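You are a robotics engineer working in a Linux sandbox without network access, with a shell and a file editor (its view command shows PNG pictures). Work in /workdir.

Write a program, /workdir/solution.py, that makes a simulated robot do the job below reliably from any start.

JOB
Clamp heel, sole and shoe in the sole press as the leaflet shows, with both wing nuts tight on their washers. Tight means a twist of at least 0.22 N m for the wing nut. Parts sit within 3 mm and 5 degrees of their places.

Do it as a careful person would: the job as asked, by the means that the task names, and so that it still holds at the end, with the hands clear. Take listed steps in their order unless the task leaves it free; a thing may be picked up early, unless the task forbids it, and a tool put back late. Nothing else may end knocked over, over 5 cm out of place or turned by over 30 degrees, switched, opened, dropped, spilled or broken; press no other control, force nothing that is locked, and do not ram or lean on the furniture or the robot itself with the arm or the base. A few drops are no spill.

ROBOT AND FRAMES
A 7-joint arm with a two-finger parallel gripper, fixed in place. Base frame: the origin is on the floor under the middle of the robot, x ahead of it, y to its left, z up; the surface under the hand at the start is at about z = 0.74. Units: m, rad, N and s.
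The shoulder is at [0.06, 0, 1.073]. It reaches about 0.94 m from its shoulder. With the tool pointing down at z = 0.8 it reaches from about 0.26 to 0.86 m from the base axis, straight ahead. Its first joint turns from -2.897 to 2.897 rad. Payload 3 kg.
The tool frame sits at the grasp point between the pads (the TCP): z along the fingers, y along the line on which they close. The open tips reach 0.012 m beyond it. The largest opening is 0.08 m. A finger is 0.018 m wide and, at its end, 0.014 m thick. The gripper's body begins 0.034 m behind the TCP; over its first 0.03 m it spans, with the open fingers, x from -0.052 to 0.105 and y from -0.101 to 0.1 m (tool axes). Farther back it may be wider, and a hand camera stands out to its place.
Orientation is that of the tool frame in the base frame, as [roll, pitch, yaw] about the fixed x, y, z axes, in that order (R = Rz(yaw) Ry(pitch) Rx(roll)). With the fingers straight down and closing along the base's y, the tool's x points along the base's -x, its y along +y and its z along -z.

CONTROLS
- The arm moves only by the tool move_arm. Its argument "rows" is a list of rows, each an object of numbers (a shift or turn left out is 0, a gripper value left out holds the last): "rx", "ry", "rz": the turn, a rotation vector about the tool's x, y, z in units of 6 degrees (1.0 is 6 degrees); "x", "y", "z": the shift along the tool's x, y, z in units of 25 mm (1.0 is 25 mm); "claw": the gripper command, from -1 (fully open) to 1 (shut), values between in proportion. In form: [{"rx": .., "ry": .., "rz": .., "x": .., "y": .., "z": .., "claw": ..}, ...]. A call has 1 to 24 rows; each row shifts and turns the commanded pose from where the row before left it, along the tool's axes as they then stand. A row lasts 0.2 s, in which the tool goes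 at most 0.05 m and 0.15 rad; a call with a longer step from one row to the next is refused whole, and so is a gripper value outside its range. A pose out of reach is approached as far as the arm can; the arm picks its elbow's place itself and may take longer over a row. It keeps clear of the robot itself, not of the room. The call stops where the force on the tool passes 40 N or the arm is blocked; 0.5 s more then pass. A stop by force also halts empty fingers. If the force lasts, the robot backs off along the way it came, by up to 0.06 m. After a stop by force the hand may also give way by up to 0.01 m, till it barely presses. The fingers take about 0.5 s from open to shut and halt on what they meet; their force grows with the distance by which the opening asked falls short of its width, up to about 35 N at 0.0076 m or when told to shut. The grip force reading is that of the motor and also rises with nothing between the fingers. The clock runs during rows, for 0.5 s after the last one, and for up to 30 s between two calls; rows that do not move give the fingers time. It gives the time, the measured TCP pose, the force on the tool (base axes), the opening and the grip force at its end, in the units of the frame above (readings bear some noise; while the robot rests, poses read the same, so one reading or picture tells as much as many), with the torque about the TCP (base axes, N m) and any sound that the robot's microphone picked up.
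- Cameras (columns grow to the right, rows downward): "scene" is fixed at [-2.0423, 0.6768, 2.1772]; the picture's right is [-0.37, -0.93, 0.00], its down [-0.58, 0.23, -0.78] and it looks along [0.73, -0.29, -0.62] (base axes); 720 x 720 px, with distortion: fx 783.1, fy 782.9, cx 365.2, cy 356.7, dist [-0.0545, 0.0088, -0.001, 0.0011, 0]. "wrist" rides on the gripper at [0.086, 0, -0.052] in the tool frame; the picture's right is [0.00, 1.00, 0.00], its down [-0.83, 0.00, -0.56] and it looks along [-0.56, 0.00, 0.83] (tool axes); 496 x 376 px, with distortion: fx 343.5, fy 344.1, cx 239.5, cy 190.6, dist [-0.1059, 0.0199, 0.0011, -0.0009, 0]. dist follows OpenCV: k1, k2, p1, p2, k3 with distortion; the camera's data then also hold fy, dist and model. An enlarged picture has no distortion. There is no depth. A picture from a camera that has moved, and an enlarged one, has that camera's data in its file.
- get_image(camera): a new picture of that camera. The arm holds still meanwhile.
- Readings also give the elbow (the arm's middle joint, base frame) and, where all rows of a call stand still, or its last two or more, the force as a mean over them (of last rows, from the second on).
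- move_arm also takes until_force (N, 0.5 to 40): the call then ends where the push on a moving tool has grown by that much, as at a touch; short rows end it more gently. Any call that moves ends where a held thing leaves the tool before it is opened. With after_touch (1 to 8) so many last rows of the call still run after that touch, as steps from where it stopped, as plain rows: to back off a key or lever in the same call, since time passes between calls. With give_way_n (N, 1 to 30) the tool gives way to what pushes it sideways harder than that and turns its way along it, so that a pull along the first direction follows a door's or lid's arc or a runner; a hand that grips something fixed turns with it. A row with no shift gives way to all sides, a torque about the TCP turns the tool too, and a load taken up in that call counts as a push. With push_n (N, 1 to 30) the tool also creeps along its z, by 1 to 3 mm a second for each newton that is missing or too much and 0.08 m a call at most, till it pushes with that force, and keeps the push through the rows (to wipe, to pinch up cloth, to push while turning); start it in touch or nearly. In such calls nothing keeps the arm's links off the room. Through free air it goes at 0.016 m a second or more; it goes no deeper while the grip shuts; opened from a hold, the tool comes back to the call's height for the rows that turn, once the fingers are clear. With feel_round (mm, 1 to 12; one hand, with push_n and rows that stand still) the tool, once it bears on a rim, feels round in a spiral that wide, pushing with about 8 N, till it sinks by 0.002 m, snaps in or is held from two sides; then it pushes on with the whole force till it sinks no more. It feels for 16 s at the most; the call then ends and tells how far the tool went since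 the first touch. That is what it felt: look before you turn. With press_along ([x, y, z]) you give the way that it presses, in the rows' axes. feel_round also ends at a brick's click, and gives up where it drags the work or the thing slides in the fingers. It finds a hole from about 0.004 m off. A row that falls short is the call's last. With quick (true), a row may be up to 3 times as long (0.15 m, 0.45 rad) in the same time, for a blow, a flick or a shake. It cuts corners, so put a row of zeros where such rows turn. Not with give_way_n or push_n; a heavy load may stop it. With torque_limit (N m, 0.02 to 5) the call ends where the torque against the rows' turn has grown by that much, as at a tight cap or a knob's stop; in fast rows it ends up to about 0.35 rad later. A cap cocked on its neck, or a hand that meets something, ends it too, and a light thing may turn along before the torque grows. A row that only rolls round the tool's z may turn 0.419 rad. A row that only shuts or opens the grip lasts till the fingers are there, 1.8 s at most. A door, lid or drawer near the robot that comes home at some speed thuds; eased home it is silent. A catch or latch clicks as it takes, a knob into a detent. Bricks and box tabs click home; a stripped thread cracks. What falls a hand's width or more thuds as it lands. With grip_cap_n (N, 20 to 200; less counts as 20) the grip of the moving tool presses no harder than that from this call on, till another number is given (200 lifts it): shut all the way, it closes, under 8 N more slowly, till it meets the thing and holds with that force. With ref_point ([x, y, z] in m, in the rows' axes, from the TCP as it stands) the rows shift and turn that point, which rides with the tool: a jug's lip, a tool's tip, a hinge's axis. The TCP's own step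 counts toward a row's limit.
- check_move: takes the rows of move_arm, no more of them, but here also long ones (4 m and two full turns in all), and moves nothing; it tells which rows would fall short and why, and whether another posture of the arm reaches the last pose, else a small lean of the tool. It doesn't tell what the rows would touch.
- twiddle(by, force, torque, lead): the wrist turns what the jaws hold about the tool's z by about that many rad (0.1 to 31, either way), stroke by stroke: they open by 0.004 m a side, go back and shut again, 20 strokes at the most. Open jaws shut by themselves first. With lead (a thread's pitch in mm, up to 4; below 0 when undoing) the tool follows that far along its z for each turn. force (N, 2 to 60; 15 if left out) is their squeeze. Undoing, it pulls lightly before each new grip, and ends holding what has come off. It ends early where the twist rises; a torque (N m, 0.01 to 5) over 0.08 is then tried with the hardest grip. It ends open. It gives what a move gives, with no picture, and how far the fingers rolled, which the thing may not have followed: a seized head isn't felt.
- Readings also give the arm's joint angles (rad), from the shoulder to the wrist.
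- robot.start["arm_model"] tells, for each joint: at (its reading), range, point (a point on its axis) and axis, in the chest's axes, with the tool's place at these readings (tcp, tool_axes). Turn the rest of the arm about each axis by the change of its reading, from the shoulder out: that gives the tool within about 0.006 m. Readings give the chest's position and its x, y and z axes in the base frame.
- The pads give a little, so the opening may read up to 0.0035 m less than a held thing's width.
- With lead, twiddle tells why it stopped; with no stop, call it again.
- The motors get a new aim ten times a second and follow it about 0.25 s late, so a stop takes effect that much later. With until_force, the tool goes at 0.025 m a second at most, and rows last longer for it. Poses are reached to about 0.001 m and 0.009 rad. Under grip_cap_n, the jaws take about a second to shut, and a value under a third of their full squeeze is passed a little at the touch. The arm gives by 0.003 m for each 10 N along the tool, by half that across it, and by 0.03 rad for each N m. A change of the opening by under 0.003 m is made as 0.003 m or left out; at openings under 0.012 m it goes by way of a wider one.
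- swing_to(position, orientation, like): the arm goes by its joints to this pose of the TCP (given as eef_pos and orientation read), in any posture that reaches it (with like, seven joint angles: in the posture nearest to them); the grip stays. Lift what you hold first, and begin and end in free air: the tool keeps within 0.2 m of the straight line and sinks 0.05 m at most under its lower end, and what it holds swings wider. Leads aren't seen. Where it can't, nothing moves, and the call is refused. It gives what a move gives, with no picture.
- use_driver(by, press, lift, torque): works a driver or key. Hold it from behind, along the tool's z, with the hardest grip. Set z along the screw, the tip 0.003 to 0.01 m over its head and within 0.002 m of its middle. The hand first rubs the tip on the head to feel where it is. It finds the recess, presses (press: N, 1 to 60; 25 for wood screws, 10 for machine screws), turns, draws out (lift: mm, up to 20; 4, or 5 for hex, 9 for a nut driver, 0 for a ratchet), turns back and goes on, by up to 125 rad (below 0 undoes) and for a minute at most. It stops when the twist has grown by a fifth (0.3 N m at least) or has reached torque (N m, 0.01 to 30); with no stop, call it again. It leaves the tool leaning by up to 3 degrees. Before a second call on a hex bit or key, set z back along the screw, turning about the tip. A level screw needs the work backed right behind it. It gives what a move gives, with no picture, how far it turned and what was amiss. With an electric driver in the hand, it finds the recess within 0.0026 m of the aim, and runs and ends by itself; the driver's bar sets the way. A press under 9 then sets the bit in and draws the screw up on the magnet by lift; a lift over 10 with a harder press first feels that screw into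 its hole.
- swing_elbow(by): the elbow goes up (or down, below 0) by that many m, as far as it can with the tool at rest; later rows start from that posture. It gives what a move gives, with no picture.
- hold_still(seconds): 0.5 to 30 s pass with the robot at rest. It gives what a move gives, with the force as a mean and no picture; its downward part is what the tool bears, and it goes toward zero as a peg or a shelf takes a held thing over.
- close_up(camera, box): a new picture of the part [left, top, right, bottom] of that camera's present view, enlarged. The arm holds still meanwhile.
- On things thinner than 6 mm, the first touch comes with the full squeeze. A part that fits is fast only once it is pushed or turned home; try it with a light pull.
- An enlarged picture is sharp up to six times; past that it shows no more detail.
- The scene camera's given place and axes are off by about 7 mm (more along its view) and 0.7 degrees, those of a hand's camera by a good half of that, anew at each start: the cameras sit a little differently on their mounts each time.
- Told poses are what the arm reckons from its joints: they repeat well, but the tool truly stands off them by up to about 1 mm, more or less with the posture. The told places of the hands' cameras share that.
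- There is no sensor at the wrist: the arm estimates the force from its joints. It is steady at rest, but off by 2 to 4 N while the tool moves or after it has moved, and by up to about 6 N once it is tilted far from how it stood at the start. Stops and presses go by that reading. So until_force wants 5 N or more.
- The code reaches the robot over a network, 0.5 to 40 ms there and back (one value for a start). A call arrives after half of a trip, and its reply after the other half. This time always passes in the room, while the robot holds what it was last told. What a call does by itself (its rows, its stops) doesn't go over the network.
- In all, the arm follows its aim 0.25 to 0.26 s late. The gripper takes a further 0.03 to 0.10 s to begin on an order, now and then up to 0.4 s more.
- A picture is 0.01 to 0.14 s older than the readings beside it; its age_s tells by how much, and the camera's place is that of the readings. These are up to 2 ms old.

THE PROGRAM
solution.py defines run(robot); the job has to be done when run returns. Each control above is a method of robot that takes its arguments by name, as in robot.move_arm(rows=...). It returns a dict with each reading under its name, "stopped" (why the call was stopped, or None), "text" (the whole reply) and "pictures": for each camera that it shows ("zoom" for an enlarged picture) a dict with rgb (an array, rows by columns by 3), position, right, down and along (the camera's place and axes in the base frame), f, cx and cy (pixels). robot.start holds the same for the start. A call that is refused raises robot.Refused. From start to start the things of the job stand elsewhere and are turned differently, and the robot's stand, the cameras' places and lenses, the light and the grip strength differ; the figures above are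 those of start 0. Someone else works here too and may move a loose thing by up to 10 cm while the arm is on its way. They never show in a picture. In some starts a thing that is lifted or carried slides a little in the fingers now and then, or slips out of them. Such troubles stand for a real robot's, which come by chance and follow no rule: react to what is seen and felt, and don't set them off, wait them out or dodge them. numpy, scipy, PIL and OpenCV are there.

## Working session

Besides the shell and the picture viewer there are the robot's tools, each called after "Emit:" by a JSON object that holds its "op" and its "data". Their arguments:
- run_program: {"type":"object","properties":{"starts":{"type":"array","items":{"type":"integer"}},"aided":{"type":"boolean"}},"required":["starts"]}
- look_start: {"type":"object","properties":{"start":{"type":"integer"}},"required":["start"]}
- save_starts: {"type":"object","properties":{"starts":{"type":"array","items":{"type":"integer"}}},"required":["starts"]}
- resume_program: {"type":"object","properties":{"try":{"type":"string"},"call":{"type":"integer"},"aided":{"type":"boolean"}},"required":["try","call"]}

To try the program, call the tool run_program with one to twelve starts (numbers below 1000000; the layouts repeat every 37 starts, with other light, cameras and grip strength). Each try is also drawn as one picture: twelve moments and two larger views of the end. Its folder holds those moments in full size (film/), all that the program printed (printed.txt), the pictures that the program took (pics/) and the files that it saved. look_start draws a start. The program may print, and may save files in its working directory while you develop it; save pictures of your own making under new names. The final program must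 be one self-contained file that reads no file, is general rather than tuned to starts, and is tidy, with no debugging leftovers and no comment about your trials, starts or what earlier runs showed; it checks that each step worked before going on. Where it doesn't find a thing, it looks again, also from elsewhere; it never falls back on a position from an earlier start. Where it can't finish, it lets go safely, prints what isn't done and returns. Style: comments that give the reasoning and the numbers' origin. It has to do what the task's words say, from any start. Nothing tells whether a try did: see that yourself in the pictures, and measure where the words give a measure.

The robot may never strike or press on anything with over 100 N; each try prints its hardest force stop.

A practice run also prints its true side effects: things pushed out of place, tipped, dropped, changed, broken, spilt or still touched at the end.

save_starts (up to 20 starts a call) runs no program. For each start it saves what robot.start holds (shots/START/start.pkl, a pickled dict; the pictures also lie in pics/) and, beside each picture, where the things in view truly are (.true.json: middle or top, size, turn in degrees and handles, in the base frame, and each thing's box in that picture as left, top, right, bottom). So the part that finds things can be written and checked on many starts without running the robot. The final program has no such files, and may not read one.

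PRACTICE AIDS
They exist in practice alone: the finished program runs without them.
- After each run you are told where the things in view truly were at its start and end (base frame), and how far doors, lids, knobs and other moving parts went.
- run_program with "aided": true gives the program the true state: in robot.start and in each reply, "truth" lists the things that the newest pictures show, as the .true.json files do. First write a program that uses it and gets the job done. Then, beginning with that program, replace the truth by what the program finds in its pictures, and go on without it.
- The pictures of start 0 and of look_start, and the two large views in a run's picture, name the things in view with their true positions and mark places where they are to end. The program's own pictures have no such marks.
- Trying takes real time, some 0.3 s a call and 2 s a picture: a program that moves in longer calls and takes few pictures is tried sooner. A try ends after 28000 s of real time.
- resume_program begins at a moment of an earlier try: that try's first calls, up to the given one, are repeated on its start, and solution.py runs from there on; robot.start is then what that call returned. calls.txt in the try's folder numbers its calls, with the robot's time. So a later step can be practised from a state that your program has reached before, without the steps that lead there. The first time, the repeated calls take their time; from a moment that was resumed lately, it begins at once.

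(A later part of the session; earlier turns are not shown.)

```bash
cd /workdir && cat src/e_plan.py
```

```text
from c_sight import *
from d_arm import *
# ---------------------------------------------------------------- the parts and how they can be held

# A grip is a pair of contacts, width apart along the y of its frame. The tool may pitch about that
# line, and the contacts lie ahead mm beyond the TCP. Up to a pitch of exact, it will do for fitting
# the part into the press; other grips only serve to set a part down for a better one.
Grip = namedtuple("Grip", "frame width ahead pitch exact cost", defaults=(-1, 0))
Grasp = namedtuple("Grasp", "cost pose width exact by_touch opening")
# A plan takes a part with a grasp and lets it go at a pose, from which it settles at rest (None: its place).
Plan = namedtuple("Plan", "cost grasp pose rest")
NO_PLAN = Plan(np.inf, None, None, None)
HOVER = 55.0   # a grasp begins this far back along the fingers, where the camera sees the part well


class Part(Thing):
    """A loose thing with its place in the press and the ways in which it can lie about.

    It comes down from drop_in mm over its place, which clears pins or studs. Let go at a tilt of up
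    to flop degrees, it rocks upright. For a part that spins, any turn about the vertical will do."""

    def __init__(self, name, shape, goal, drop_in, grips, rests=(), sides=(), flop=0, spins=False):
        super().__init__(shape)
        self.name, self.goal, self.drop_in, self.grips = name, goal, drop_in, grips
        self.rests, self.sides, self.flop, self.spins = [np.eye(4), *rests, *sides], sides, flop, spins
        self.fitted = False

    def is_in_place(self, slack=0.0):
        """The limits leave room for the error of seeing within the 3 mm and 5 degrees allowed."""
        off = self.middle - carry(self.goal, self.shape.middle)
        if self.spins:   # what is round a stud and low enough can't be wrong
            return norm(off[:2]) < 3 and -9 < off[2] < (1.4 if self.shape is NUT else 3) and tilt_of(self.pose) < 7
        return norm(off[:2]) < 1.7 + slack and abs(off[2]) < 2.5 + slack and gap_between(self.pose, self.goal)[1] < 2.8 + slack


def parts_in_order():
    """The leaflet's order. Each place is on top of the part before."""
    across = turn(z=90)
    parts = [
        Part("heel", HEEL, shift(-87, 0, 14.6), 42,
             [Grip(shift(5, 0.6, 11), 57.5, 4, 40, 20), Grip(shift(0, 0, 11) @ across, 64, 4, 40, cost=3)]),
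        Part("sole", SOLE, shift(0, 0, 30.5), 28,
             [Grip(shift(-15, 4.5, 3) @ turn(x=roll), 53, 5, 30, 20, abs(roll)) for roll in (0, -5, 5)]
             + [Grip(shift(-78, 0.6, 3), 57.5, 5, 30, 20, 8)]),
        # The shoe narrows upward and holds only low down, with the palm just over the last.
        Part("shoe", SHOE, shift(0, 0, 36.3), 22, [Grip(shift(-35, 2.2, 29), 46, 8.5, 20, 20)]),
        Part("bar", BAR, shift(0, 0, BAR_TOP - 18), 37,
             [Grip(shift(x, 0, 9), 32, 3, 20, 20, abs(x - 5) / 5) for x in (5, -25, 35)]
             + [Grip(shift(x, 0, 9) @ turn(x=90), 18, 2, 180, cost=abs(x - 5) / 5) for x in (5, -24, 42)]
             + [Grip(shift(69.5, 0, -25) @ across, 22, 3, 180, cost=12)],
             [turn(y=-12), turn(x=180)], [turn(x=90), turn(x=-90)], flop=48)]
    ends = (("heel", -STUD_X), ("toe", STUD_X))   # the far end first, so that nothing is carried over a fitted one
    parts += [Part(f"washer at the {end}", WASHER, shift(x, 0, BAR_TOP), 19,
                   [Grip(shift(z=1.7) @ turn(z=a), 26, 7.5, 30, 10) for a in range(0, 180, 20)],
                   [turn(x=25)], spins=True) for end, x in ends]
    parts += [Part(f"wing nut at the {end}", NUT, shift(x, 0, NUT_START), 9,
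                   [Grip(shift(z=7), 17, 8, 40, 0), Grip(shift(z=14.5) @ across, 41.5, 5, 180, cost=4)]
                   + [Grip(shift(x, 0, 17.5), 3.4, 7, 40, cost=2) for x in (-15, 15)],
                   [turn(x=35), turn(y=35), turn(y=19) @ turn(x=90), turn(y=-19) @ turn(x=90), turn(x=180)],
                   [turn(x=118.5), turn(x=-118.5)], flop=21, spins=True) for end, x in ends]
    return parts


CELL = 8
GRID = np.moveaxis(np.mgrid[-720:721:CELL, -400:441:CELL], 0, -1)


def height_over(relief, poses, outline):
    """How far each of the poses has to rise for an outline that rides on it to clear the relief."""
    points = np.moveaxis(poses[..., :3, :] @ outline, -2, -1)
    cells = np.clip((points[..., :2] - GRID[0, 0]) / CELL + 0.5, 0, np.array(relief.shape) - 1).astype(int)
    return (relief[cells[..., 0], cells[..., 1]] - points[..., 2]).max(-1)


class Planner:
    """Finds grasps and ways for the hand among obstacles."""

    def __init__(self, arm, things, board, failures):
        self.arm, self.board, self.failures = arm, board, failures
        self.obstacles = placed(things + [Thing(KEEP_OUT, board), Thing(COLUMN, shift(*arm.shoulder))])

    def finger_room(self, tool, *openings):
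        return clearance(placed(Thing(fingers(round(opening)), tool) for opening in openings), self.obstacles, 6.0)

    def room(self, tool, opening, load=None, least=60.0):
        """The room round hand, fingers and a load (given in the tool frame)."""
        things = [Thing(HAND, tool), Thing(fingers(round(opening)), tool)]
        return clearance(placed(things + ([Thing(load.shape, tool @ load.pose)] if load else [])), self.obstacles, least)

    def arm_room(self, tool):
        """The room round the forearm; not a number if the pose is out of reach."""
        angles = self.arm.posture(tool)
        return np.nan if angles is None else clearance(placed([Thing(FOREARM, self.arm.forearm(angles))]), self.obstacles, 30.0)

    def strain(self, tool, opening):
        """What it costs to have the hand at a pose and to draw it out again; infinite if it can't be."""
        lean = norm(lean_of(tool))
        if lean > 85 or carry(tool, HAND.corners)[:, 2].min() < BENCH_TOP + 3:
            return np.inf
        room = clearance(placed([Thing(HAND, tool)]), self.obstacles, 12.0)
        hover = tool @ shift(z=-HOVER)
        way_out = [tool @ shift(z=-HOVER / 3), tool @ shift(z=-HOVER * 2 / 3)] + [shift(z=z) @ hover for z in (0, 30, 60, 90)]
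        if room < 1.8 or any(self.room(T, opening, least=2.0) < 1.5 for T in way_out):
            return np.inf
        arm_room = self.arm_room(tool)
        if not arm_room > 4 or not self.arm.reaches(hover, shift(z=50) @ tool, shift(z=90) @ hover):
            return np.inf
        failed = sum(np.less(gap_between(tool, T), (12, 15)).all() for T in self.failures)
        return 0.1 * lean + 20 / room + (120 / arm_room - 4) + 8 * failed \
            + 0.05 * max(0, abs(self.arm.twist(tool) - 45) - 115)

    def grasps(self, part):
        """All grasps that the part allows as it lies, cheapest first."""
        found, itself = [], placed([part])
        for grip, side, pitch, aside in ((grip, side, pitch, aside) for grip in part.grips for side in (0, 180)
                                         for pitch in range(-grip.pitch, grip.pitch + 1, 10)
                                         for aside in ((0,) if abs(pitch) <= grip.exact else (0, -4, 4))):
            line = part.pose @ grip.frame @ turn(z=side) @ turn(y=pitch) @ DOWN
            exact, tool = abs(pitch) <= grip.exact, line
            slope = np.degrees(np.arcsin(np.clip(line[2, 1], -1, 1)))
            if line[2, 2] > -0.6 or (part.spins and abs(slope) > 28):
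                continue
            if part.spins and (not exact or abs(slope) > 16):   # level jaws let both fingertips reach the ground
                exact, tool = False, line @ turn(*(-slope * unit(np.cross([0, 1, 0], line[2, :3]))))
            for back in np.arange(grip.ahead, 11.6, 0.75):
                T = tool @ shift(aside, 0, -back)
                contacts = carry(inv(T) @ line, [(0, -grip.width / 2, 0), (0, grip.width / 2, 0)])
                on_pad = min(12 - contacts[:, 2].max(), 9 - abs(contacts[:, 0]).max())
                if on_pad < 0.5:
                    break
                need = -0.8 if on_pad < 1.3 else 0.1   # at the very tips, touch decides
                for spare in (18, 10):
                    opening = min(80, grip.width + spare)
                    room = self.finger_room(T, opening, grip.width)
                    if room > need:
                        break
                hand = placed([Thing(HAND, T)])
                if room > need and clearance(hand, itself + self.obstacles, 2.0) > 1.8:
                    cost = grip.cost + self.strain(T, opening) + 8 / on_pad + 3 / (1 + abs(room)) + 0.1 * abs(pitch) * exact + 20 / spare
                    by_touch = (on_pad < 3 and room < 1.5) or clearance(hand, itself) < 3
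                    if cost < np.inf:
                        found.append(Grasp(cost, inv(part.pose) @ T, grip.width, exact, by_touch, opening))
                    break
        return sorted(found, key=lambda grasp: grasp.cost)

    def release_cost(self, grasp, pose):
        """What it costs to let go at a pose. Fingertips that stand out below the part may land first."""
        tool = pose @ grasp.pose
        if carry(tool, HAND.corners)[:, 2].min() > 2:
            for short in (0, 2, 4.5):
                room = self.finger_room(shift(z=short) @ tool, grasp.width, grasp.width + 9)
                if room > 0:
                    return short + 2 / (1 + room) + self.strain(tool, grasp.width + 9)
        return np.inf

    def goal_for(self, part, grasp):
        """The cheapest way to fit the part with a grasp, as (cost, pose)."""
        if not grasp.exact:
            return np.inf, None
        goals = [part.goal]
        if part.spins:   # a nut goes on with the wrist wound back, ready for the first turn
            twists = (180, 160) if part.shape is NUT else range(-30, 91, 30)
            goals = [part.goal @ turn(z=twist - self.arm.twist(part.goal @ grasp.pose)) for twist in twists]
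        return min(((self.release_cost(grasp, goal), goal) for goal in goals), key=lambda entry: entry[0])

    def direct(self, part, grasps):
        """The best way to take the part straight to its place."""
        best = NO_PLAN
        for grasp in grasps:
            if grasp.cost + 2.5 < best.cost:
                cost, goal = self.goal_for(part, grasp)
                if grasp.cost + cost < best.cost:
                    best = Plan(grasp.cost + cost, grasp, goal, None)
        return best

    def spots(self, part, attitude, count):
        """Free poses on the board for a part in that attitude, each with a cost. The best are near the
        part and at an easy reach."""
        attitude = shift(z=-carry(attitude, part.shape.corners)[:, 2].min()) @ attitude
        places = carry(self.board, np.mgrid[-390:391:20, -170:71:20, 0:1].reshape(3, -1).T)
        others = [body for body in self.obstacles if body[3][2] > 0.5]
        space = np.clip(distance_to(others, places + [0, 0, 4]), 1, 80)
        costs = norm(places - part.middle, axis=1) / 100 + 200 / space \
            + abs(norm((places - self.arm.shoulder)[:, :2], axis=1) - 480) / 100
        spots = []
        for cost, place in sorted(zip(costs[space > 15], places[space > 15].tolist())):
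            if len(spots) < count and all(norm(spot[:3, 3] - place) > 60 for _, spot in spots):
                for yaw in range(0, 360, 30):
                    there = Thing(part.shape, shift(*place) @ turn(z=yaw) @ attitude)
                    corners = carry(inv(self.board) @ there.pose, 0.8 * part.shape.corners) * [1, 1, 0]
                    if BOARD.solids[0].distance(corners).max() < 0.1 and clearance(placed([there]), others, 13.0) > 12:
                        spots.append((cost, there.pose))
        return spots

    def set_down(self, part, grasps, spots, flop, next_cost):
        """The cheapest way to one of the spots, counting what the next step from there costs. The part
        may be let go tipped onto its far edge; it then slides off the finger by up to 5 mm."""
        options, base = [], part.shape.solids[0].corners
        for grasp in grasps[:60]:
            away = unit(grasp.pose[:3, 2] * (part.spins, 1, 0))   # the bar can only rock about its long edge
            edge = away * (base @ away).max()
            for tilt in np.linspace(0, flop, 7) if flop and grasp.pose[2, 2] > -0.85 else (0,):
                tipped = shift(*edge - away * min(5, tilt / 5)) @ turn(*(tilt * np.cross([0, 0, 1], away))) @ shift(*-edge)
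                for cost, spot in spots:
                    cost += grasp.cost + 12 * (tilt / max(flop, 1)) ** 2
                    tool = spot @ tipped @ grasp.pose
                    if tilt_of(tool @ DOWN) < 85 and carry(tool, HAND.corners)[:, 2].min() > 2:
                        options.append((cost + 0.1 * tilt_of(tool @ DOWN), cost, grasp, spot @ tipped, spot))
        best, after = NO_PLAN, {}
        for bound, cost, grasp, pose, spot in sorted(options, key=lambda entry: entry[0])[:4000]:
            if bound + 2 + after.get(id(spot), min(after.values(), default=0)) < best.cost - 1 or best is NO_PLAN:
                cost += self.release_cost(grasp, pose) if after.get(id(spot), 0) < np.inf else np.inf
                if cost < np.inf and id(spot) not in after:
                    there = copy(part)
                    there.pose = spot
                    after[id(spot)] = next_cost(there, self.grasps(there)).cost
                if cost + after.get(id(spot), 0) < best.cost:
                    best = Plan(cost + after[id(spot)], grasp, pose, spot)
        return best

    def detour(self, part, grasps):
        """Sets the part upright where a direct move can follow. The hand may have to lean far for that,
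        which it can only do high up: the bar has its stands, a nut the top of the fitted bar."""
        if part.shape is BAR:
            spots = [(0, self.board @ shift(0, STAND_Y, STAND_TOP) @ turn(z=yaw)) for yaw in (0, 180)]
        else:
            spots = self.spots(part, np.eye(4), 60)
        if part.shape is NUT and tilt_of(part.pose) > 60:
            spots += [(6, shift(x, 0, BAR_TOP) @ turn(z=yaw)) for x in (0, 90) for yaw in range(0, 360, 15)]
        return self.set_down(part, grasps, spots, part.flop, self.direct)

    def plan(self, part, aside=False):
        """The next move for a part: to its place (unless it is to go aside), else to stand it up for a
        better grasp, else out into the open, as it lies or on its side."""
        grasps = self.grasps(part)
        plan = NO_PLAN if aside else self.direct(part, grasps)
        if plan.cost > 20:
            plan = min(plan, self.detour(part, grasps), key=lambda plan: plan.cost + 8 * (plan.rest is not None))
        for attitude in (shift(*-part.pose[:3, 3]) @ part.pose, *part.sides)[int(tilt_of(part.pose) > 135):]:
            if plan is NO_PLAN and grasps:
                plan = self.set_down(part, grasps, self.spots(part, attitude, 20), 0, self.detour)
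        return plan

    def relief(self, margin):
        """How high the things stand over the bench, in cells, with a margin all round."""
        tops = np.full(GRID.shape[:2], BENCH_TOP, np.float32)
        for _, planes, low, high in self.obstacles:
            if high[2] < 300:   # the hand never has to pass over anything taller
                patch = tuple(slice(*np.searchsorted(line, (a - CELL, b + CELL)))
                              for line, a, b in zip((GRID[:, 0, 0], GRID[0, :, 1]), low, high))
                roof = planes[planes[:, 2] > -0.01]
                top = ((0.7 * CELL - GRID[patch] @ roof[:, :2].T - roof[:, 3]) / np.maximum(roof[:, 2], 1e-3)).min(2)
                tops[patch] = np.maximum(tops[patch], np.minimum(top, high[2]))
        width = 2 * round(margin / CELL) + 1
        return cv2.dilate(tops, cv2.getStructuringElement(cv2.MORPH_ELLIPSE, (width, width))) + margin

    def low_way(self, start, goal, outline):
        """Poses between start and goal along which a load can stay low, and away from the leaflet and the
        bench's edge, so that it comes to no harm if it slips. The search is over turn, bearing and reach."""
        hub = shift(*self.arm.shoulder[:2])
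        turns = [start] + self.arm.between(start, goal, np.inf, 20)
        turns = [turn(z=-self.arm.bearing(T[:3, 3])) @ shift(*-T[:3, 3]) @ T for T in turns]
        ends = np.array([(self.arm.bearing(T[:3, 3]), norm((T - hub)[:2, 3])) for T in (start, goal)]).T
        bearings = np.arange(ends[0].min() - 14, ends[0].max() + 14, 2)
        reaches = np.arange(min(*ends[1], 340), max(*ends[1], 660) + 8, 16)
        places = np.array([hub @ turn(z=bearing) for bearing in bearings])[:, None] @ np.array([shift(r) for r in reaches])
        poses = places @ np.array(turns)[:, None, None]
        relief = self.relief(24)
        heights = np.array([height_over(relief, layer, outline) for layer in poses])
        risk = (1 + (heights - heights.min()) / 20) * np.maximum(1, abs(poses[..., 1, 3] + 65) / 30 - 1.5)
        number = np.arange(risk.size).reshape(risk.shape)
        links = []
        for step in ((1, 0, 0), (0, 1, 0), (0, 0, 1), (0, 1, 1), (0, 1, -1), (1, 1, 0), (1, -1, 0)):
            other = np.roll(np.pad(number, 1, constant_values=-1), step, (0, 1, 2))[1:-1, 1:-1, 1:-1]
            a, b = number[other >= 0], other[other >= 0]
            links.append(((risk.flat[a] + risk.flat[b]) * (16 * norm(step) + abs(heights.flat[a] - heights.flat[b])), a, b))
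        costs, a, b = map(np.concatenate, zip(*links))
        first, last = (number[i, abs(bearings - ends[0, i]).argmin(), abs(reaches - ends[1, i]).argmin()] for i in (0, -1))
        onward = dijkstra(coo_matrix((costs, (a, b)), (risk.size,) * 2), False, last, True)[1]
        way = [first]
        while way[-1] != last:
            way.append(onward[way[-1]])
        return [shift(z=min(start[2, 3], goal[2, 3])) @ T for T in poses.reshape(-1, 4, 4)[way[3:-2:3]]]

    def route(self, start, goal, opening, load):
        """Poses that lead up from start, over all things on the way and down to goal."""
        riders = [Thing(HAND, np.eye(4)), Thing(fingers(round(opening)), np.eye(4))] + [load] * bool(load)
        outline = np.hstack([body[0] for body in placed(riders)])
        outline = outline[:, np.unique(outline // [[14], [14], [6], [1]], axis=1, return_index=True)[1]]
        path = [start]
        for T in (self.low_way(start, goal, outline[:, outline[2] > -70]) if load else []) + [goal]:
            path += self.arm.between(path[-1], T, 30)
        own = np.array(path)[:, 2, 3]
        needed = own + height_over(self.relief(16 if load else 24), np.array(path), outline)
        for i, T in enumerate(path):   # the forearm, too, can hang as low as the studs
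            z = max(own[i], needed[i])
            while z - 210 * T[2, 2] < 350 and self.arm_room(shift(z=z - own[i]) @ T) < 15:
                needed[i] = z = z + 15
        heights = np.max([own, needed, np.r_[needed[1:], 0], np.r_[0, needed[:-1]]], axis=0)
        heights = np.minimum(np.maximum.accumulate(heights), np.maximum.accumulate(heights[::-1])[::-1])
        return [shift(z=rise) @ T for rise, T in zip(heights - own, path)] + [goal]
```

```bash
cd /workdir && sed -n 1,290p src/f_job.py
```

```text
from e_plan import *
# ---------------------------------------------------------------- the job

WORK_AREA = (-510, -250, BENCH_TOP), (575, 230, 170)
SURE = 0.62   # in close pictures true poses agree to 0.7 or more, look-alikes to under 0.6
TIGHT, FIRM = 0.22, 0.5   # N m: asked for, and aimed at with readings that are off by up to 0.15
WOUND_OUT = -90           # the wrist's twist at the end of a stroke
OVER_WINGS = 54           # the opening that passes a nut's wings, 42 mm across


class Mishap(Exception):
    """A step went wrong and may be tried again."""


class Stuck(Exception):
    """The job can't go on."""


class Eyes:
    """Keeps the picture of the scene, and moves the hand about in it."""

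    def __init__(self, robot):
        self.robot, self.arm = robot, Arm(robot)
        self.lens = robot.start["pictures"]["wrist"]
        self.mount, self.gain = CAMERA, None
        self.press, self.board, self.leaflet = self.fixtures = [Thing(PRESS), Thing(BOARD), Thing(LEAFLET)]
        self.parts = parts_in_order()
        self.load = None     # what the hand holds, with its pose in the tool frame
        self.failures = []   # tool poses at which a grasp came to nothing

    def things(self, but=None):
        return [thing for thing in self.fixtures + self.parts if thing is not but and thing.pose is not None]

    def planner(self, but=None):
        return Planner(self.arm, self.things(but), self.board.pose, self.failures)

    def travel(self, goal, but=None):
        arm = self.arm
        for _ in range(3):   # near the base, the arm can fall short while its elbow goes round
            path = self.planner(but).route(arm.target, goal, arm.opening, self.load)
            if arm.move(*path, pace=31 if self.load else 45, settle=2):
                return
            if arm.reply["stopped"]:
                raise Mishap(f"a move was {arm.reply['stopped'].split(';')[0]}")
        raise Mishap("the arm fell short")

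    def snap(self, point=None, field=None):
        """A picture: whole, or enlarged to field mm across at a point."""
        size = np.array(self.lens["rgb"].shape[1::-1])
        middle = half = size / 2
        if point is not None:
            seen = carry(inv(self.arm.pose @ self.mount), point)
            flat, (k1, k2) = seen[:2] / seen[2], self.lens["dist"][:2]
            middle = flat * (1 + k1 * (flat @ flat) + k2 * (flat @ flat) ** 2) * self.lens["f"] + [self.lens["cx"], self.lens["cy"]]
            half = half * min(1, field / seen[2] * self.lens["f"] / size[0])
            middle = np.clip(middle, half, size - half)
        picture = self.robot.close_up(camera="wrist", box=np.r_[middle - half, middle + half].tolist())["pictures"]["zoom"]
        gain = colour_gain([picture["rgb"]]) if self.gain is None else self.gain
        return View(picture, self.arm.pose, self.mount, self.arm.opening, gain)

    def viewpoint(self, point, distance, heading, slant):
        """The tool's pose when the camera looks at a point, toward heading and slant off the vertical."""
        return shift(*point) @ turn(z=heading) @ turn(y=-slant) @ DOWN @ turn(z=90) @ shift(z=-distance) @ inv(self.mount)

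    def look(self, point, distance, field, sides):
        """Pictures of a point from several sides, each (heading from the point's bearing, slant), or
        from as near them as the arm gets."""
        views, planner = [], self.planner()
        changes = sorted(((h, s, d) for h in range(-60, 61, 20) for s in range(-30, 31, 10) for d in (0, 60)),
                         key=lambda change: abs(change[0]) + 1.5 * abs(change[1]) + change[2] / 2)
        for heading, slant in sides:
            for h, s, d in changes:
                T = self.viewpoint(point, distance + d, self.arm.bearing(point) + heading + h, slant + s)
                if T[2, 3] > 110 and planner.room(T, self.arm.opening) > 30 and planner.arm_room(T) > 29:
                    self.travel(T)
                    if planner.room(T, self.arm.opening) > 55:
                        self.arm.raise_elbow()
                    views.append(self.snap(point, field))
                    break
        return views

    def move_frame(self, T, views):
        self.arm.frame = self.arm.frame @ T
        for view in views:
            view.tool, view.camera = inv(T) @ view.tool, inv(T) @ view.camera

    def find_press(self):
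        """Sweeps the camera over the bench, high above everything on it, until the press shows."""
        arm = self.arm
        arm.frame = shift(z=749)   # a 9 mm board on the bench
        arm.move(shift(z=max(0, 310 - arm.target[2, 3])) @ arm.target)
        ahead = arm.bearing(arm.pose[:3, 3])
        for reach, swing in ((reach, swing) for reach in (580, 450) for swing in (0, 30, -30, 60, -60, 90, -90)):
            point = carry(shift(*arm.shoulder[:2]) @ turn(z=ahead + swing), (reach, 0, 0))
            T = self.viewpoint(point, 560, ahead + swing, 12)
            if arm.reaches(T) and arm.move(T, settle=2):
                arm.raise_elbow()
                view = self.snap()
                view.expect([], slack=8)
                score, pose = recognise(PRESS, [np.eye(4)], [view], (-400, -900, 5), (1000, 900, 25))
                if score > 0.45 and view.shows(carry(pose, PRESS.points))[2].mean() > 0.7 and self.calibrate(pose):
                    return
        raise Stuck("the press was not found")

    def calibrate(self, pose):
        """Fits the press and the camera's place on the hand to pictures from all round."""
        arm, views, before = self.arm, [], self.arm.frame
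        self.move_frame(shift(*pose[:2, 3]) @ turn(z=yaw_of(pose)), [])
        for x, field, heading, slant in ((0, 400, -70, 20), (-110, 260, 0, 5), (110, 260, 0, 40), (0, 400, 70, 20), (0, 400, 170, -25)):
            for change in (0, 10, 20, -10, -20, 30):
                T = self.viewpoint((x, 0, 12), 330 if x == 0 else 300, arm.bearing((0, 0)) + heading, slant + change)
                if T[2, 3] > 180 and arm.reaches(T):
                    arm.move(T, settle=2)
                    views.append(self.snap((x, 0, 12), field))
                    break
        gain = colour_gain([view.rgb for view in views])
        for view in views:
            view.balance(gain)
            view.expect([], slack=8)
        pose = np.eye(4)
        # The pictures hardly tell the bench's height from the camera's place along the tool, so the
        # height stays near the one given.
        for reach, rise in ((16, 0), (2, 0.4)):
            pose = fit(PRESS, pose, views, (20, 20, rise, 0, 0, 5), reach, mount_spread=(6, 6, 6, 1, 1, 1))
        if len(views) < 4 or agreement(PRESS, pose, views) < SURE:
            arm.frame = before
            arm.move(shift(z=max(0, 310 - arm.target[2, 3])) @ arm.target)
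            return False
        self.mount, self.gain = inv(views[0].tool) @ views[0].camera, gain
        self.move_frame(pose, [])
        self.press.pose = self.board.pose = np.eye(4)
        return True

    def find_leaflet(self):
        """Until it is found, the leaflet is taken to stand right behind the board."""
        leaflet, views = self.leaflet, []
        leaflet.pose = shift(40, 200, BENCH_TOP)
        for side in ((0, 30), (25, 25), (-25, 25)):
            views += self.look((0, 190, 40), 520, 1000, [side])
            for view in views:
                view.expect(self.things(but=leaflet))
            score, pose = seek_near(leaflet, views)
            if score > SURE:
                leaflet.pose = pose
                return

    def survey(self, attempt=0, phantoms=()):
        """Seeks all loose parts in wide pictures of the whole work area; each attempt looks from another
        side. Phantoms are look-alikes that are not to be found again."""
        side = ((0, 10), (30, 25), (-30, 25), (150, 5))[attempt % 4]
        points = [(x, -20, 0) for x in (-300, 0, 260, 400)][::1 if self.arm.pose[0, 3] < 0 else -1]
        views = [view for point in points
                 for view in self.look(point, 470, 1000, [(side[0] + 90 - self.arm.bearing(point), side[1])])]
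        for part in self.parts:
            part.pose = part.pose if part.fitted else None
        self.follow_fixtures(views)
        self.check_fitted(views)
        loose = [part for part in self.parts if not part.fitted]
        for part in sorted(loose, key=lambda part: (part.shape is not SHOE, -part.shape.size)):
            for view in views:
                view.expect(self.things() + list(phantoms))
            score, pose = recognise(part.shape, part.rests, views, *WORK_AREA, self.things())
            part.pose = pose if score > 0.4 else None
        for first, second in zip(loose, loose[1:]):   # of two alike, the one on the first stud is the first
            if first.shape is second.shape and second.pose is not None:
                if first.pose is None or gap_between(second.pose, first.goal)[0] < 30:
                    first.pose, second.pose = second.pose, first.pose

    def check_fitted(self, views):
        """If the uppermost of the large parts in the press has left its place, it is loose again, with all after it."""
        for step in range(3, -1, -1):
            top = self.parts[step]
            if top.fitted:
                for view in views:
                    view.expect(self.things(but=top))
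                if agreement(top.shape, top.pose, views) > 0.4:
                    return
                for part in self.parts[step:]:
                    part.fitted, part.pose = False, None

    def follow_fixtures(self, views):
        """Press and leaflet stand loose as well. Where one is no longer in its place, it is sought nearby."""
        for thing in (self.press, self.leaflet):
            for view in views:
                view.expect(self.things(but=thing))
            before = agreement(thing.shape, fit(thing.shape, thing.pose, views, SLIDING, 3), views)
            if before < SURE:
                score, pose = seek_near(thing, views)
                if score > max(0.5, before + 0.1):
                    thing.pose = pose
        moved = self.press.pose
        self.move_frame(moved, views)
        for thing in self.fixtures:
            thing.pose = inv(moved) @ thing.pose

    def refit_press(self, views, but=None):
        """The board lies loose and may have been pushed a little; this also takes out the arm's local error."""
        for view in views:
            held = [Thing(self.load.shape, view.tool @ self.load.pose)] if self.load else []
            view.expect(self.things(but)[1:] + held)
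        self.move_frame(fit(PRESS, np.eye(4), views, (1.5, 1.5, 0.15, 0, 0, 0.1), 2), views)

    def inspect(self, part, attempt=0):
        """Looks closely at where the part is thought to be. True if it is there; else its pose becomes
        the best new guess, or None."""
        middle, size = part.middle, part.shape.size
        sides = [(-50 + 20 * (attempt % 3), 32), (10, 8), (65 + 20 * (attempt % 3), 32)]
        if part.shape is BAR or attempt > 1:   # the bar's ends are told apart by the blocks under it
            sides.append((178, 38))
        views = self.look(middle, 250 + 0.42 * size, 1.25 * size + 60, sides[::1 if self.arm.twist(self.arm.pose) < 10 else -1])
        if norm(middle - part.goal[:3, 3]) < 50:
            self.refit_press(views)
        for view in views:
            view.expect(self.things(but=part))
        half = size / 2 + 35
        low, high = np.maximum(middle - half, WORK_AREA[0]), np.minimum(middle + half, WORK_AREA[1])
        score, pose = recognise(part.shape, part.rests, views, low, high, self.things(but=part), [part.pose])
        part.pose = pose if score > 0.35 else None
        # Deep shade lowers the agreement, so later attempts ask for less.
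        if score < max(0.5, SURE - 0.03 * attempt) or norm(part.middle - middle) > 25 + size / 10:
            return False
        # What seems to lie nearly flat does lie flat; the fit is better for knowing that.
        if tilt_of(pose) < 4:
            flat = shift(*part.middle) @ turn(z=yaw_of(pose)) @ shift(*-part.shape.middle)
            flat = fit(part.shape, flat, views, STANDING, 2)
            if agreement(part.shape, flat, views) > score - 0.04:
                part.pose = flat
        # Nor does a part sink into the board or hover just over it.
        board = placed([self.board])
        height = clearance(placed([part]), board)
        if abs(height) < 1.5 and abs(clearance(placed([Thing(part.shape, shift(z=-height) @ part.pose)]), board)) < 0.05:
            part.pose = shift(z=-height / 2) @ part.pose
        return True

    def locate(self, part):
        phantoms = []
        for attempt in range(8):
            if part.pose is None:
                self.survey(attempt, phantoms[-3:])
            guess = part.pose
            for again in range(2):
                if part.pose is not None and self.inspect(part, attempt + again):
                    return
            phantoms += [Thing(part.shape, guess)] * (guess is not None and part.spins)
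            part.pose = None
        raise Stuck(f"the {part.name} was not found")


class Hands(Eyes):
    """Brings parts to their places."""

    def holds(self, width):
        """Whether the fingers are on something that wide; the pads give by up to 3.5 mm."""
        return -5 < self.arm.opening - width < 3

    def lower(self, goal, pace, force=6):
        """Goes toward goal until it touches something, and tells how far short it is."""
        self.arm.move(goal, pace=pace, settle=1, until_force=force)
        return (self.arm.pose - goal)[2, 3]

    def lift(self, part):
        """Lifts the held part a little, or clear of pins and studs. The loose press weighs some 12 N and
        would come along with a jammed part, so the pull stays under that."""
        off = (part.goal - self.arm.target @ self.load.pose)[:3, 3]
        height = 12 if norm(off[:2]) > 20 else max(5, off[2] + part.drop_in)
        return self.arm.move(shift(z=height) @ self.arm.target, pace=4, until_force=15 if part.shape is SHOE else 10)

    def pick(self, part, grasp):
        arm = self.arm
        arm.jaws(80)
        self.travel(part.pose @ grasp.pose @ shift(z=-HOVER))
        # Someone may have moved the part meanwhile. From here its place is also seen best.
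        view = self.snap()
        view.expect(self.things(but=part))
        pose = fit(part.shape, part.pose, [view], (1.5, 1.5, 0.2, 0, 0, 0.5), 3)
        if agreement(part.shape, pose, [view]) < 0.5:
            raise Mishap(f"the {part.name} is no longer where it was")
        part.pose, tool = pose, pose @ grasp.pose
        arm.jaws(grasp.opening)
        if self.lower(tool @ shift(z=-4), 5, force=8) > 3:
            raise Mishap(f"the fingers met something at the {part.name}")
        arm.trim(tool @ shift(z=-4))
        # Where every millimetre of depth counts, the hand goes on until fingertips or palm touch.
        if self.lower(shift(z=-2 * grasp.by_touch) @ tool, 0.8) > 2 * grasp.by_touch + 2.5:
            raise Mishap(f"the fingers met something at the {part.name}")
        if arm.reply["stopped"]:
            arm.move(shift(z=0.4) @ arm.target)
        arm.jaws(*np.arange(grasp.opening - 4, grasp.width - 5, -4), 0)
        if not self.holds(grasp.width):
            raise Mishap(f"the fingers missed the {part.name}")
```

```bash
cd /workdir && sed -n 290,570p src/f_job.py
```

```text
            raise Mishap(f"the fingers missed the {part.name}")
        self.load = Thing(part.shape, shift(z=(inv(arm.pose) @ tool)[2, 3]) @ inv(grasp.pose))
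        if not self.lift(part) or (tilt_of(tool @ DOWN) > 12 and not arm.move(arm.target @ shift(z=-30), pace=12)):
            raise Mishap(f"the {part.name} did not come up")

    def see_load(self, part, views):
        """Measures how the part sits in the fingers. It can slide along the pads and pivot between them."""
        if part.shape is SHOE:   # the hand hides the last, by which the shoe is known
            return
        for view in views:
            view.expect([])
        riding = [copy(view) for view in views]
        for view in riding:
            view.camera = self.mount
        shape, held = part.shape, self.load.pose
        steady = fit(shape, held, riding, (1, 0.3, 0.3, 0.05, 0.1, 0.3), 2, about=np.eye(4))
        slid = [fit(shape, shift(z=z) @ held, riding, (6, 1, 6, 1, 10, 3), reach, about=np.eye(4))
                for z, reach in ((0, 2), (2, 2), (0, 6), (4, 10))]
        score, pose = best_of(shape, slid, riding)
        self.load.pose = pose if score > max(0.5, agreement(shape, steady, riding) + 0.05) else steady
        self.sure_of_load = agreement(shape, self.load.pose, riding)

    def put(self, part, grasp, pose, fitting):
        """Carries the held part to a pose and lowers it until it rests. The fingers stay shut."""
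        arm = self.arm
        over = shift(z=part.drop_in if fitting else 12 - part.shape.corners[:, 2].min() / 3) @ pose
        views = []
        if fitting and part.spins:   # with the camera right over the stud, its place is seen best
            heading = turn(z=heading_of(pose @ grasp.pose))
            ahead = [shift(*carry(heading, (x, 0, 20))) @ over @ inv(self.load.pose) for x in (60, 40, 20)]
            for T in [T for T in ahead if arm.reaches(T)][:1]:
                self.travel(T, but=part)
                views.append(self.snap())
        self.travel(shift(z=8) @ over @ inv(self.load.pose), but=part)
        if not self.holds(grasp.width):
            raise Mishap(f"the {part.name} slipped out")
        views.append(self.snap())
        self.see_load(part, views[-1:])
        if fitting:
            self.refit_press(views, but=part)
        tool = pose @ inv(self.load.pose)
        if gap_between(tool, pose @ grasp.pose)[1] > 3 and \
                self.planner(but=part).release_cost(grasp._replace(pose=inv(self.load.pose)), pose) == np.inf:
            if fitting:
                raise Mishap(f"the {part.name} turned in the fingers")
            tool = pose @ grasp.pose
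        if self.lower(over @ inv(pose) @ tool, 4) < 2:
            arm.trim(over @ inv(pose) @ tool)
        # On top of a pin or stud, a part stands this much too high, or more.
        too_high = (1.2 if part.shape is NUT else 6) if fitting else 10
        beyond = 2.5 if fitting else 4
        short = self.lower(shift(z=-beyond) @ tool, 1.5 if part.spins else 2.5) - beyond
        for width in (3, 6) * fitting:
            if short > too_high:
                arm.feel(width)
                short = (arm.pose - tool)[2, 3]
        if short > too_high or not self.holds(grasp.width):
            raise Mishap(f"the {part.name} did not go down")

    def let_go(self, wide=False):
        """Opens slowly, so that a tilted part rolls down along the finger, and draws the hand out."""
        arm = self.arm
        arm.jaws(*np.minimum(np.arange(max(arm.opening - 4, 14), 84 if wide else max(arm.opening, 14) + 12, 3.5), 80))
        self.load = None
        arm.move(arm.target @ shift(z=-HOVER), pace=12)

    def recover(self, part, grasp, source):
        """After a mishap, a part that is still held goes back to where it came from, unless it is stuck."""
        arm = self.arm
        if self.load and self.holds(grasp.width) and self.lift(part):
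            with suppress(Mishap):
                self.travel(shift(z=max(20, part.drop_in)) @ source @ grasp.pose, but=part)
        if self.load and self.holds(grasp.width):
            self.lower(shift(z=BENCH_TOP - arm.target[2, 3]) @ arm.target, 2)
        self.let_go()

    def advance(self, part, aside):
        """Takes the part one move further."""
        _, grasp, pose, rest = self.planner(but=part).plan(part, aside)
        if not grasp:
            raise Mishap(f"the {part.name} can't be taken as it lies")
        source = part.pose
        try:
            self.pick(part, grasp)
            self.put(part, grasp, pose, fitting=rest is None)
        except (Mishap, self.robot.Refused):
            if not self.load:
                self.failures.append(source @ grasp.pose)
            self.recover(part, grasp, source)
            raise
        part.pose = pose if rest is None else rest
        if rest is None and part.shape is NUT:
            self.start_thread(part)
        self.let_go(wide=tilt_of(inv(pose) @ part.pose) > 3)

    def check_shoe(self):
        """Only low pins hold the shoe, so the bar may have pushed it askew. Then the bar comes off again."""
        shoe, bar = self.parts[2:4]
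        shoe.fitted = False
        self.locate(shoe)
        if not shoe.is_in_place(slack=1.2):   # it shows less well under the bar
            self.bring(bar, aside=True)
            self.bring(shoe)
            self.locate(bar)
        shoe.fitted = True

    def bring(self, part, aside=False):
        """Looks, moves the part, and looks again, until it is in its place (or upright beside the press)."""
        for attempt in range(12):
            for earlier in self.parts[:self.parts.index(part)]:
                if not earlier.fitted and not aside:
                    self.bring(earlier)
            try:
                self.locate(part)
                if not aside and not all(earlier.fitted for earlier in self.parts[:self.parts.index(part)]):
                    continue
                if part.shape is BAR and attempt and not aside:
                    self.check_shoe()
                if (tilt_of(part.pose) < 30 and abs(part.middle[1]) > 80) if aside else part.is_in_place():
                    part.fitted = not aside
                    return
                self.advance(part, aside)
            except (Mishap, self.robot.Refused) as mishap:
                print(f"Trying again: {mishap}.")
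                part.pose = None   # other things may have been moved as well, so all are sought anew
        raise Stuck(f"the {part.name} could not be fitted")


class Job(Hands):
    """Works the wing nuts, and keeps the order of the steps."""

    def start_thread(self, nut):
        """Two thirds of a turn about the held nut's own axis, pressing lightly, let the thread take."""
        arm = self.arm
        axis = (arm.target @ self.load.pose)[:3, 3]
        arm.follow([shift(*axis) @ turn(z=-angle) @ shift(*-axis) @ arm.target for angle in range(8, 241, 8)],
                   push_n=5, torque_limit=0.3)
        arm.aim = arm.told.copy()
        nut.pose = shift(z=-0.7) @ nut.goal @ turn(z=yaw_of(arm.pose @ self.load.pose))

    def reach_nut(self, nut):
        """Sets the open fingers beside the hub, with the wrist wound back for a stroke."""
        arm = self.arm

        def beside():
            T = tool_at(*nut.pose[:2, 3], NUT_SEAT + 15.5, yaw_of(nut.pose))   # fingertips just over the washer
            return T if 10 < arm.twist(T) <= 190 else T @ turn(z=180)

        arm.jaws(OVER_WINGS)
        self.travel(shift(z=HOVER) @ beside())
        arm.raise_elbow()
        views = [self.snap(nut.middle, 90)]
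        views[0].expect(self.things(but=nut))
        poses = [fit(NUT, nut.pose @ turn(z=a), views, (1, 1, 0.2, 0, 0, 15), 4) for a in range(0, 180, 20)]
        score, pose = best_of(NUT, poses, views)
        if score < 0.5:
            raise Mishap(f"the {nut.name} is not on its stud")
        nut.pose = pose
        arm.move(shift(z=30) @ beside())
        if self.lower(beside(), 5, force=8) > 3:
            raise Mishap(f"the fingers met something at the {nut.name}")
        arm.trim(beside())

    def leave_nut(self):
        self.arm.aim = self.arm.told.copy()
        self.arm.move(shift(z=HOVER) @ self.arm.target, pace=20)

    def screw(self, nut, angle, pressed=0):
        """Turns a free-running nut on, stroke by stroke, the first ones pressed."""
        arm = self.arm
        self.reach_nut(nut)
        place = arm.pose[:3, 3]
        while True:
            arm.jaws(0)
            before = arm.twist(arm.pose)
            stroke = min(angle, before - WOUND_OUT)
            free = arm.roll(stroke, 15, torque_limit=0.3, **({"push_n": 4} if pressed > 0 else {}))
            gone = before - arm.twist(arm.pose)
            nut.pose = nut.pose @ turn(z=-gone) @ shift(z=-PITCH * gone / 360)
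            angle, pressed = angle - stroke, pressed - 1
            arm.jaws(OVER_WINGS)
            arm.aim = arm.told.copy()
            if angle < 10 or not free:
                return self.leave_nut()
            arm.roll(-180, 23)
            if norm(arm.pose[:3, 3] - place) > 0.9:
                arm.trim(tool_at(*place, heading_of(arm.pose)))

    def gap_under(self, nut, washer):
        """The gap between a nut and its washer, from low pictures that show both."""
        views = self.look(washer.middle + [0, 0, 8], 260, 75, [(-70, 52), (50, 52), (150, 45)])
        spread = (1, 1, 4, 0, 0, 15)
        for view in views:
            view.expect(self.things(but=nut))
        poses = [fit(NUT, shift(z=z - nut.pose[2, 3]) @ nut.pose, views, spread, 4) for z in (NUT_START, NUT_SEAT + 2)]
        score, pose = best_of(NUT, poses, views)
        if score < SURE:
            raise Mishap(f"the {nut.name} is not on its stud")
        nut.pose = pose
        for view in views:
            view.expect(self.things(but=washer))
        return nut.pose[2, 3] - fit(WASHER, washer.goal, views, (1, 1, 2, 0, 0, 0), 2)[2, 3] - (NUT_SEAT - BAR_TOP)

    def tighten(self, nut):
        """Gives a nut a quarter turn. If it comes to bear, it goes on in small steps until the twist is
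        well over the one asked for. The pads slip on the hub then, until the wings meet their edges."""
        arm = self.arm
        self.reach_nut(nut)
        arm.jaws(0)
        twist, end = 0, max(WOUND_OUT, arm.twist(arm.pose) - 170)
        if not arm.roll(90, 3.8, torque_limit=0.2):
            while twist < FIRM and arm.twist(arm.target) > end and arm.roll(2 if twist > 0.3 else 4, 2):
                twist = arm.torque
        arm.jaws(OVER_WINGS)
        twist -= max(arm.torque, 0)   # what is read with open fingers is the reading's own error
        self.leave_nut()
        return twist > 1.5 * TIGHT

    def clamp(self):
        """The bar rocks on the shoe, so both nuts come down to their washers before either bears."""
        washers, nuts = self.parts[4:6], self.parts[6:]
        for nut, washer in zip(nuts, washers):
            gap = nut.pose[2, 3] - NUT_SEAT
            for _ in range(5):
                if gap > 2.2:
                    self.screw(nut, (gap - 1) / PITCH * 360, pressed=2 * (gap > 6))
                gap = self.gap_under(nut, washer)
                if gap <= 2.2:
                    break
            else:
                raise Mishap(f"the {nut.name} does not run down")
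            if gap > 0.2:
                self.screw(nut, gap / PITCH * 360)
        # Drawing up one nut can ease the other, so it takes a second round in which both are firm.
        firm = 0
        for nut in nuts * 10:
            firm = firm + 1 if self.tighten(nut) else 0
            if firm == 4:
                return
        raise Mishap("the wing nuts did not come tight")

    def work(self):
        if self.press.pose is None:
            self.arm.jaws(80)
            self.find_press()
        self.find_leaflet()
        for nut in self.parts[6:]:
            nut.fitted = False
        self.survey()
        # A bar that lies on its side is set on its stands while there is still room round the press.
        bar = self.parts[3]
        if bar.pose is None or tilt_of(bar.pose) > 30:
            self.bring(bar, aside=True)
        for part in self.parts:
            if not part.fitted:
                self.bring(part)
        self.clamp()

    def withdraw(self):
        self.arm.jaws(max(self.arm.opening, OVER_WINGS))
        self.arm.move(shift(z=max(0, 280 - self.arm.target[2, 3])) @ self.arm.target, pace=25)


def run(robot):
    job = Job(robot)
    for _ in range(4):
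        try:
            return job.work()
        except (Mishap, robot.Refused) as mishap:
            print(f"Trying again: {mishap}.")
        except Stuck as reason:
            print(f"Giving up: {reason}.")
            break
        finally:
            job.withdraw()
    print("Not done:", ", ".join([f"fitting the {part.name}" for part in job.parts if not part.fitted] + ["tightening"]))
```

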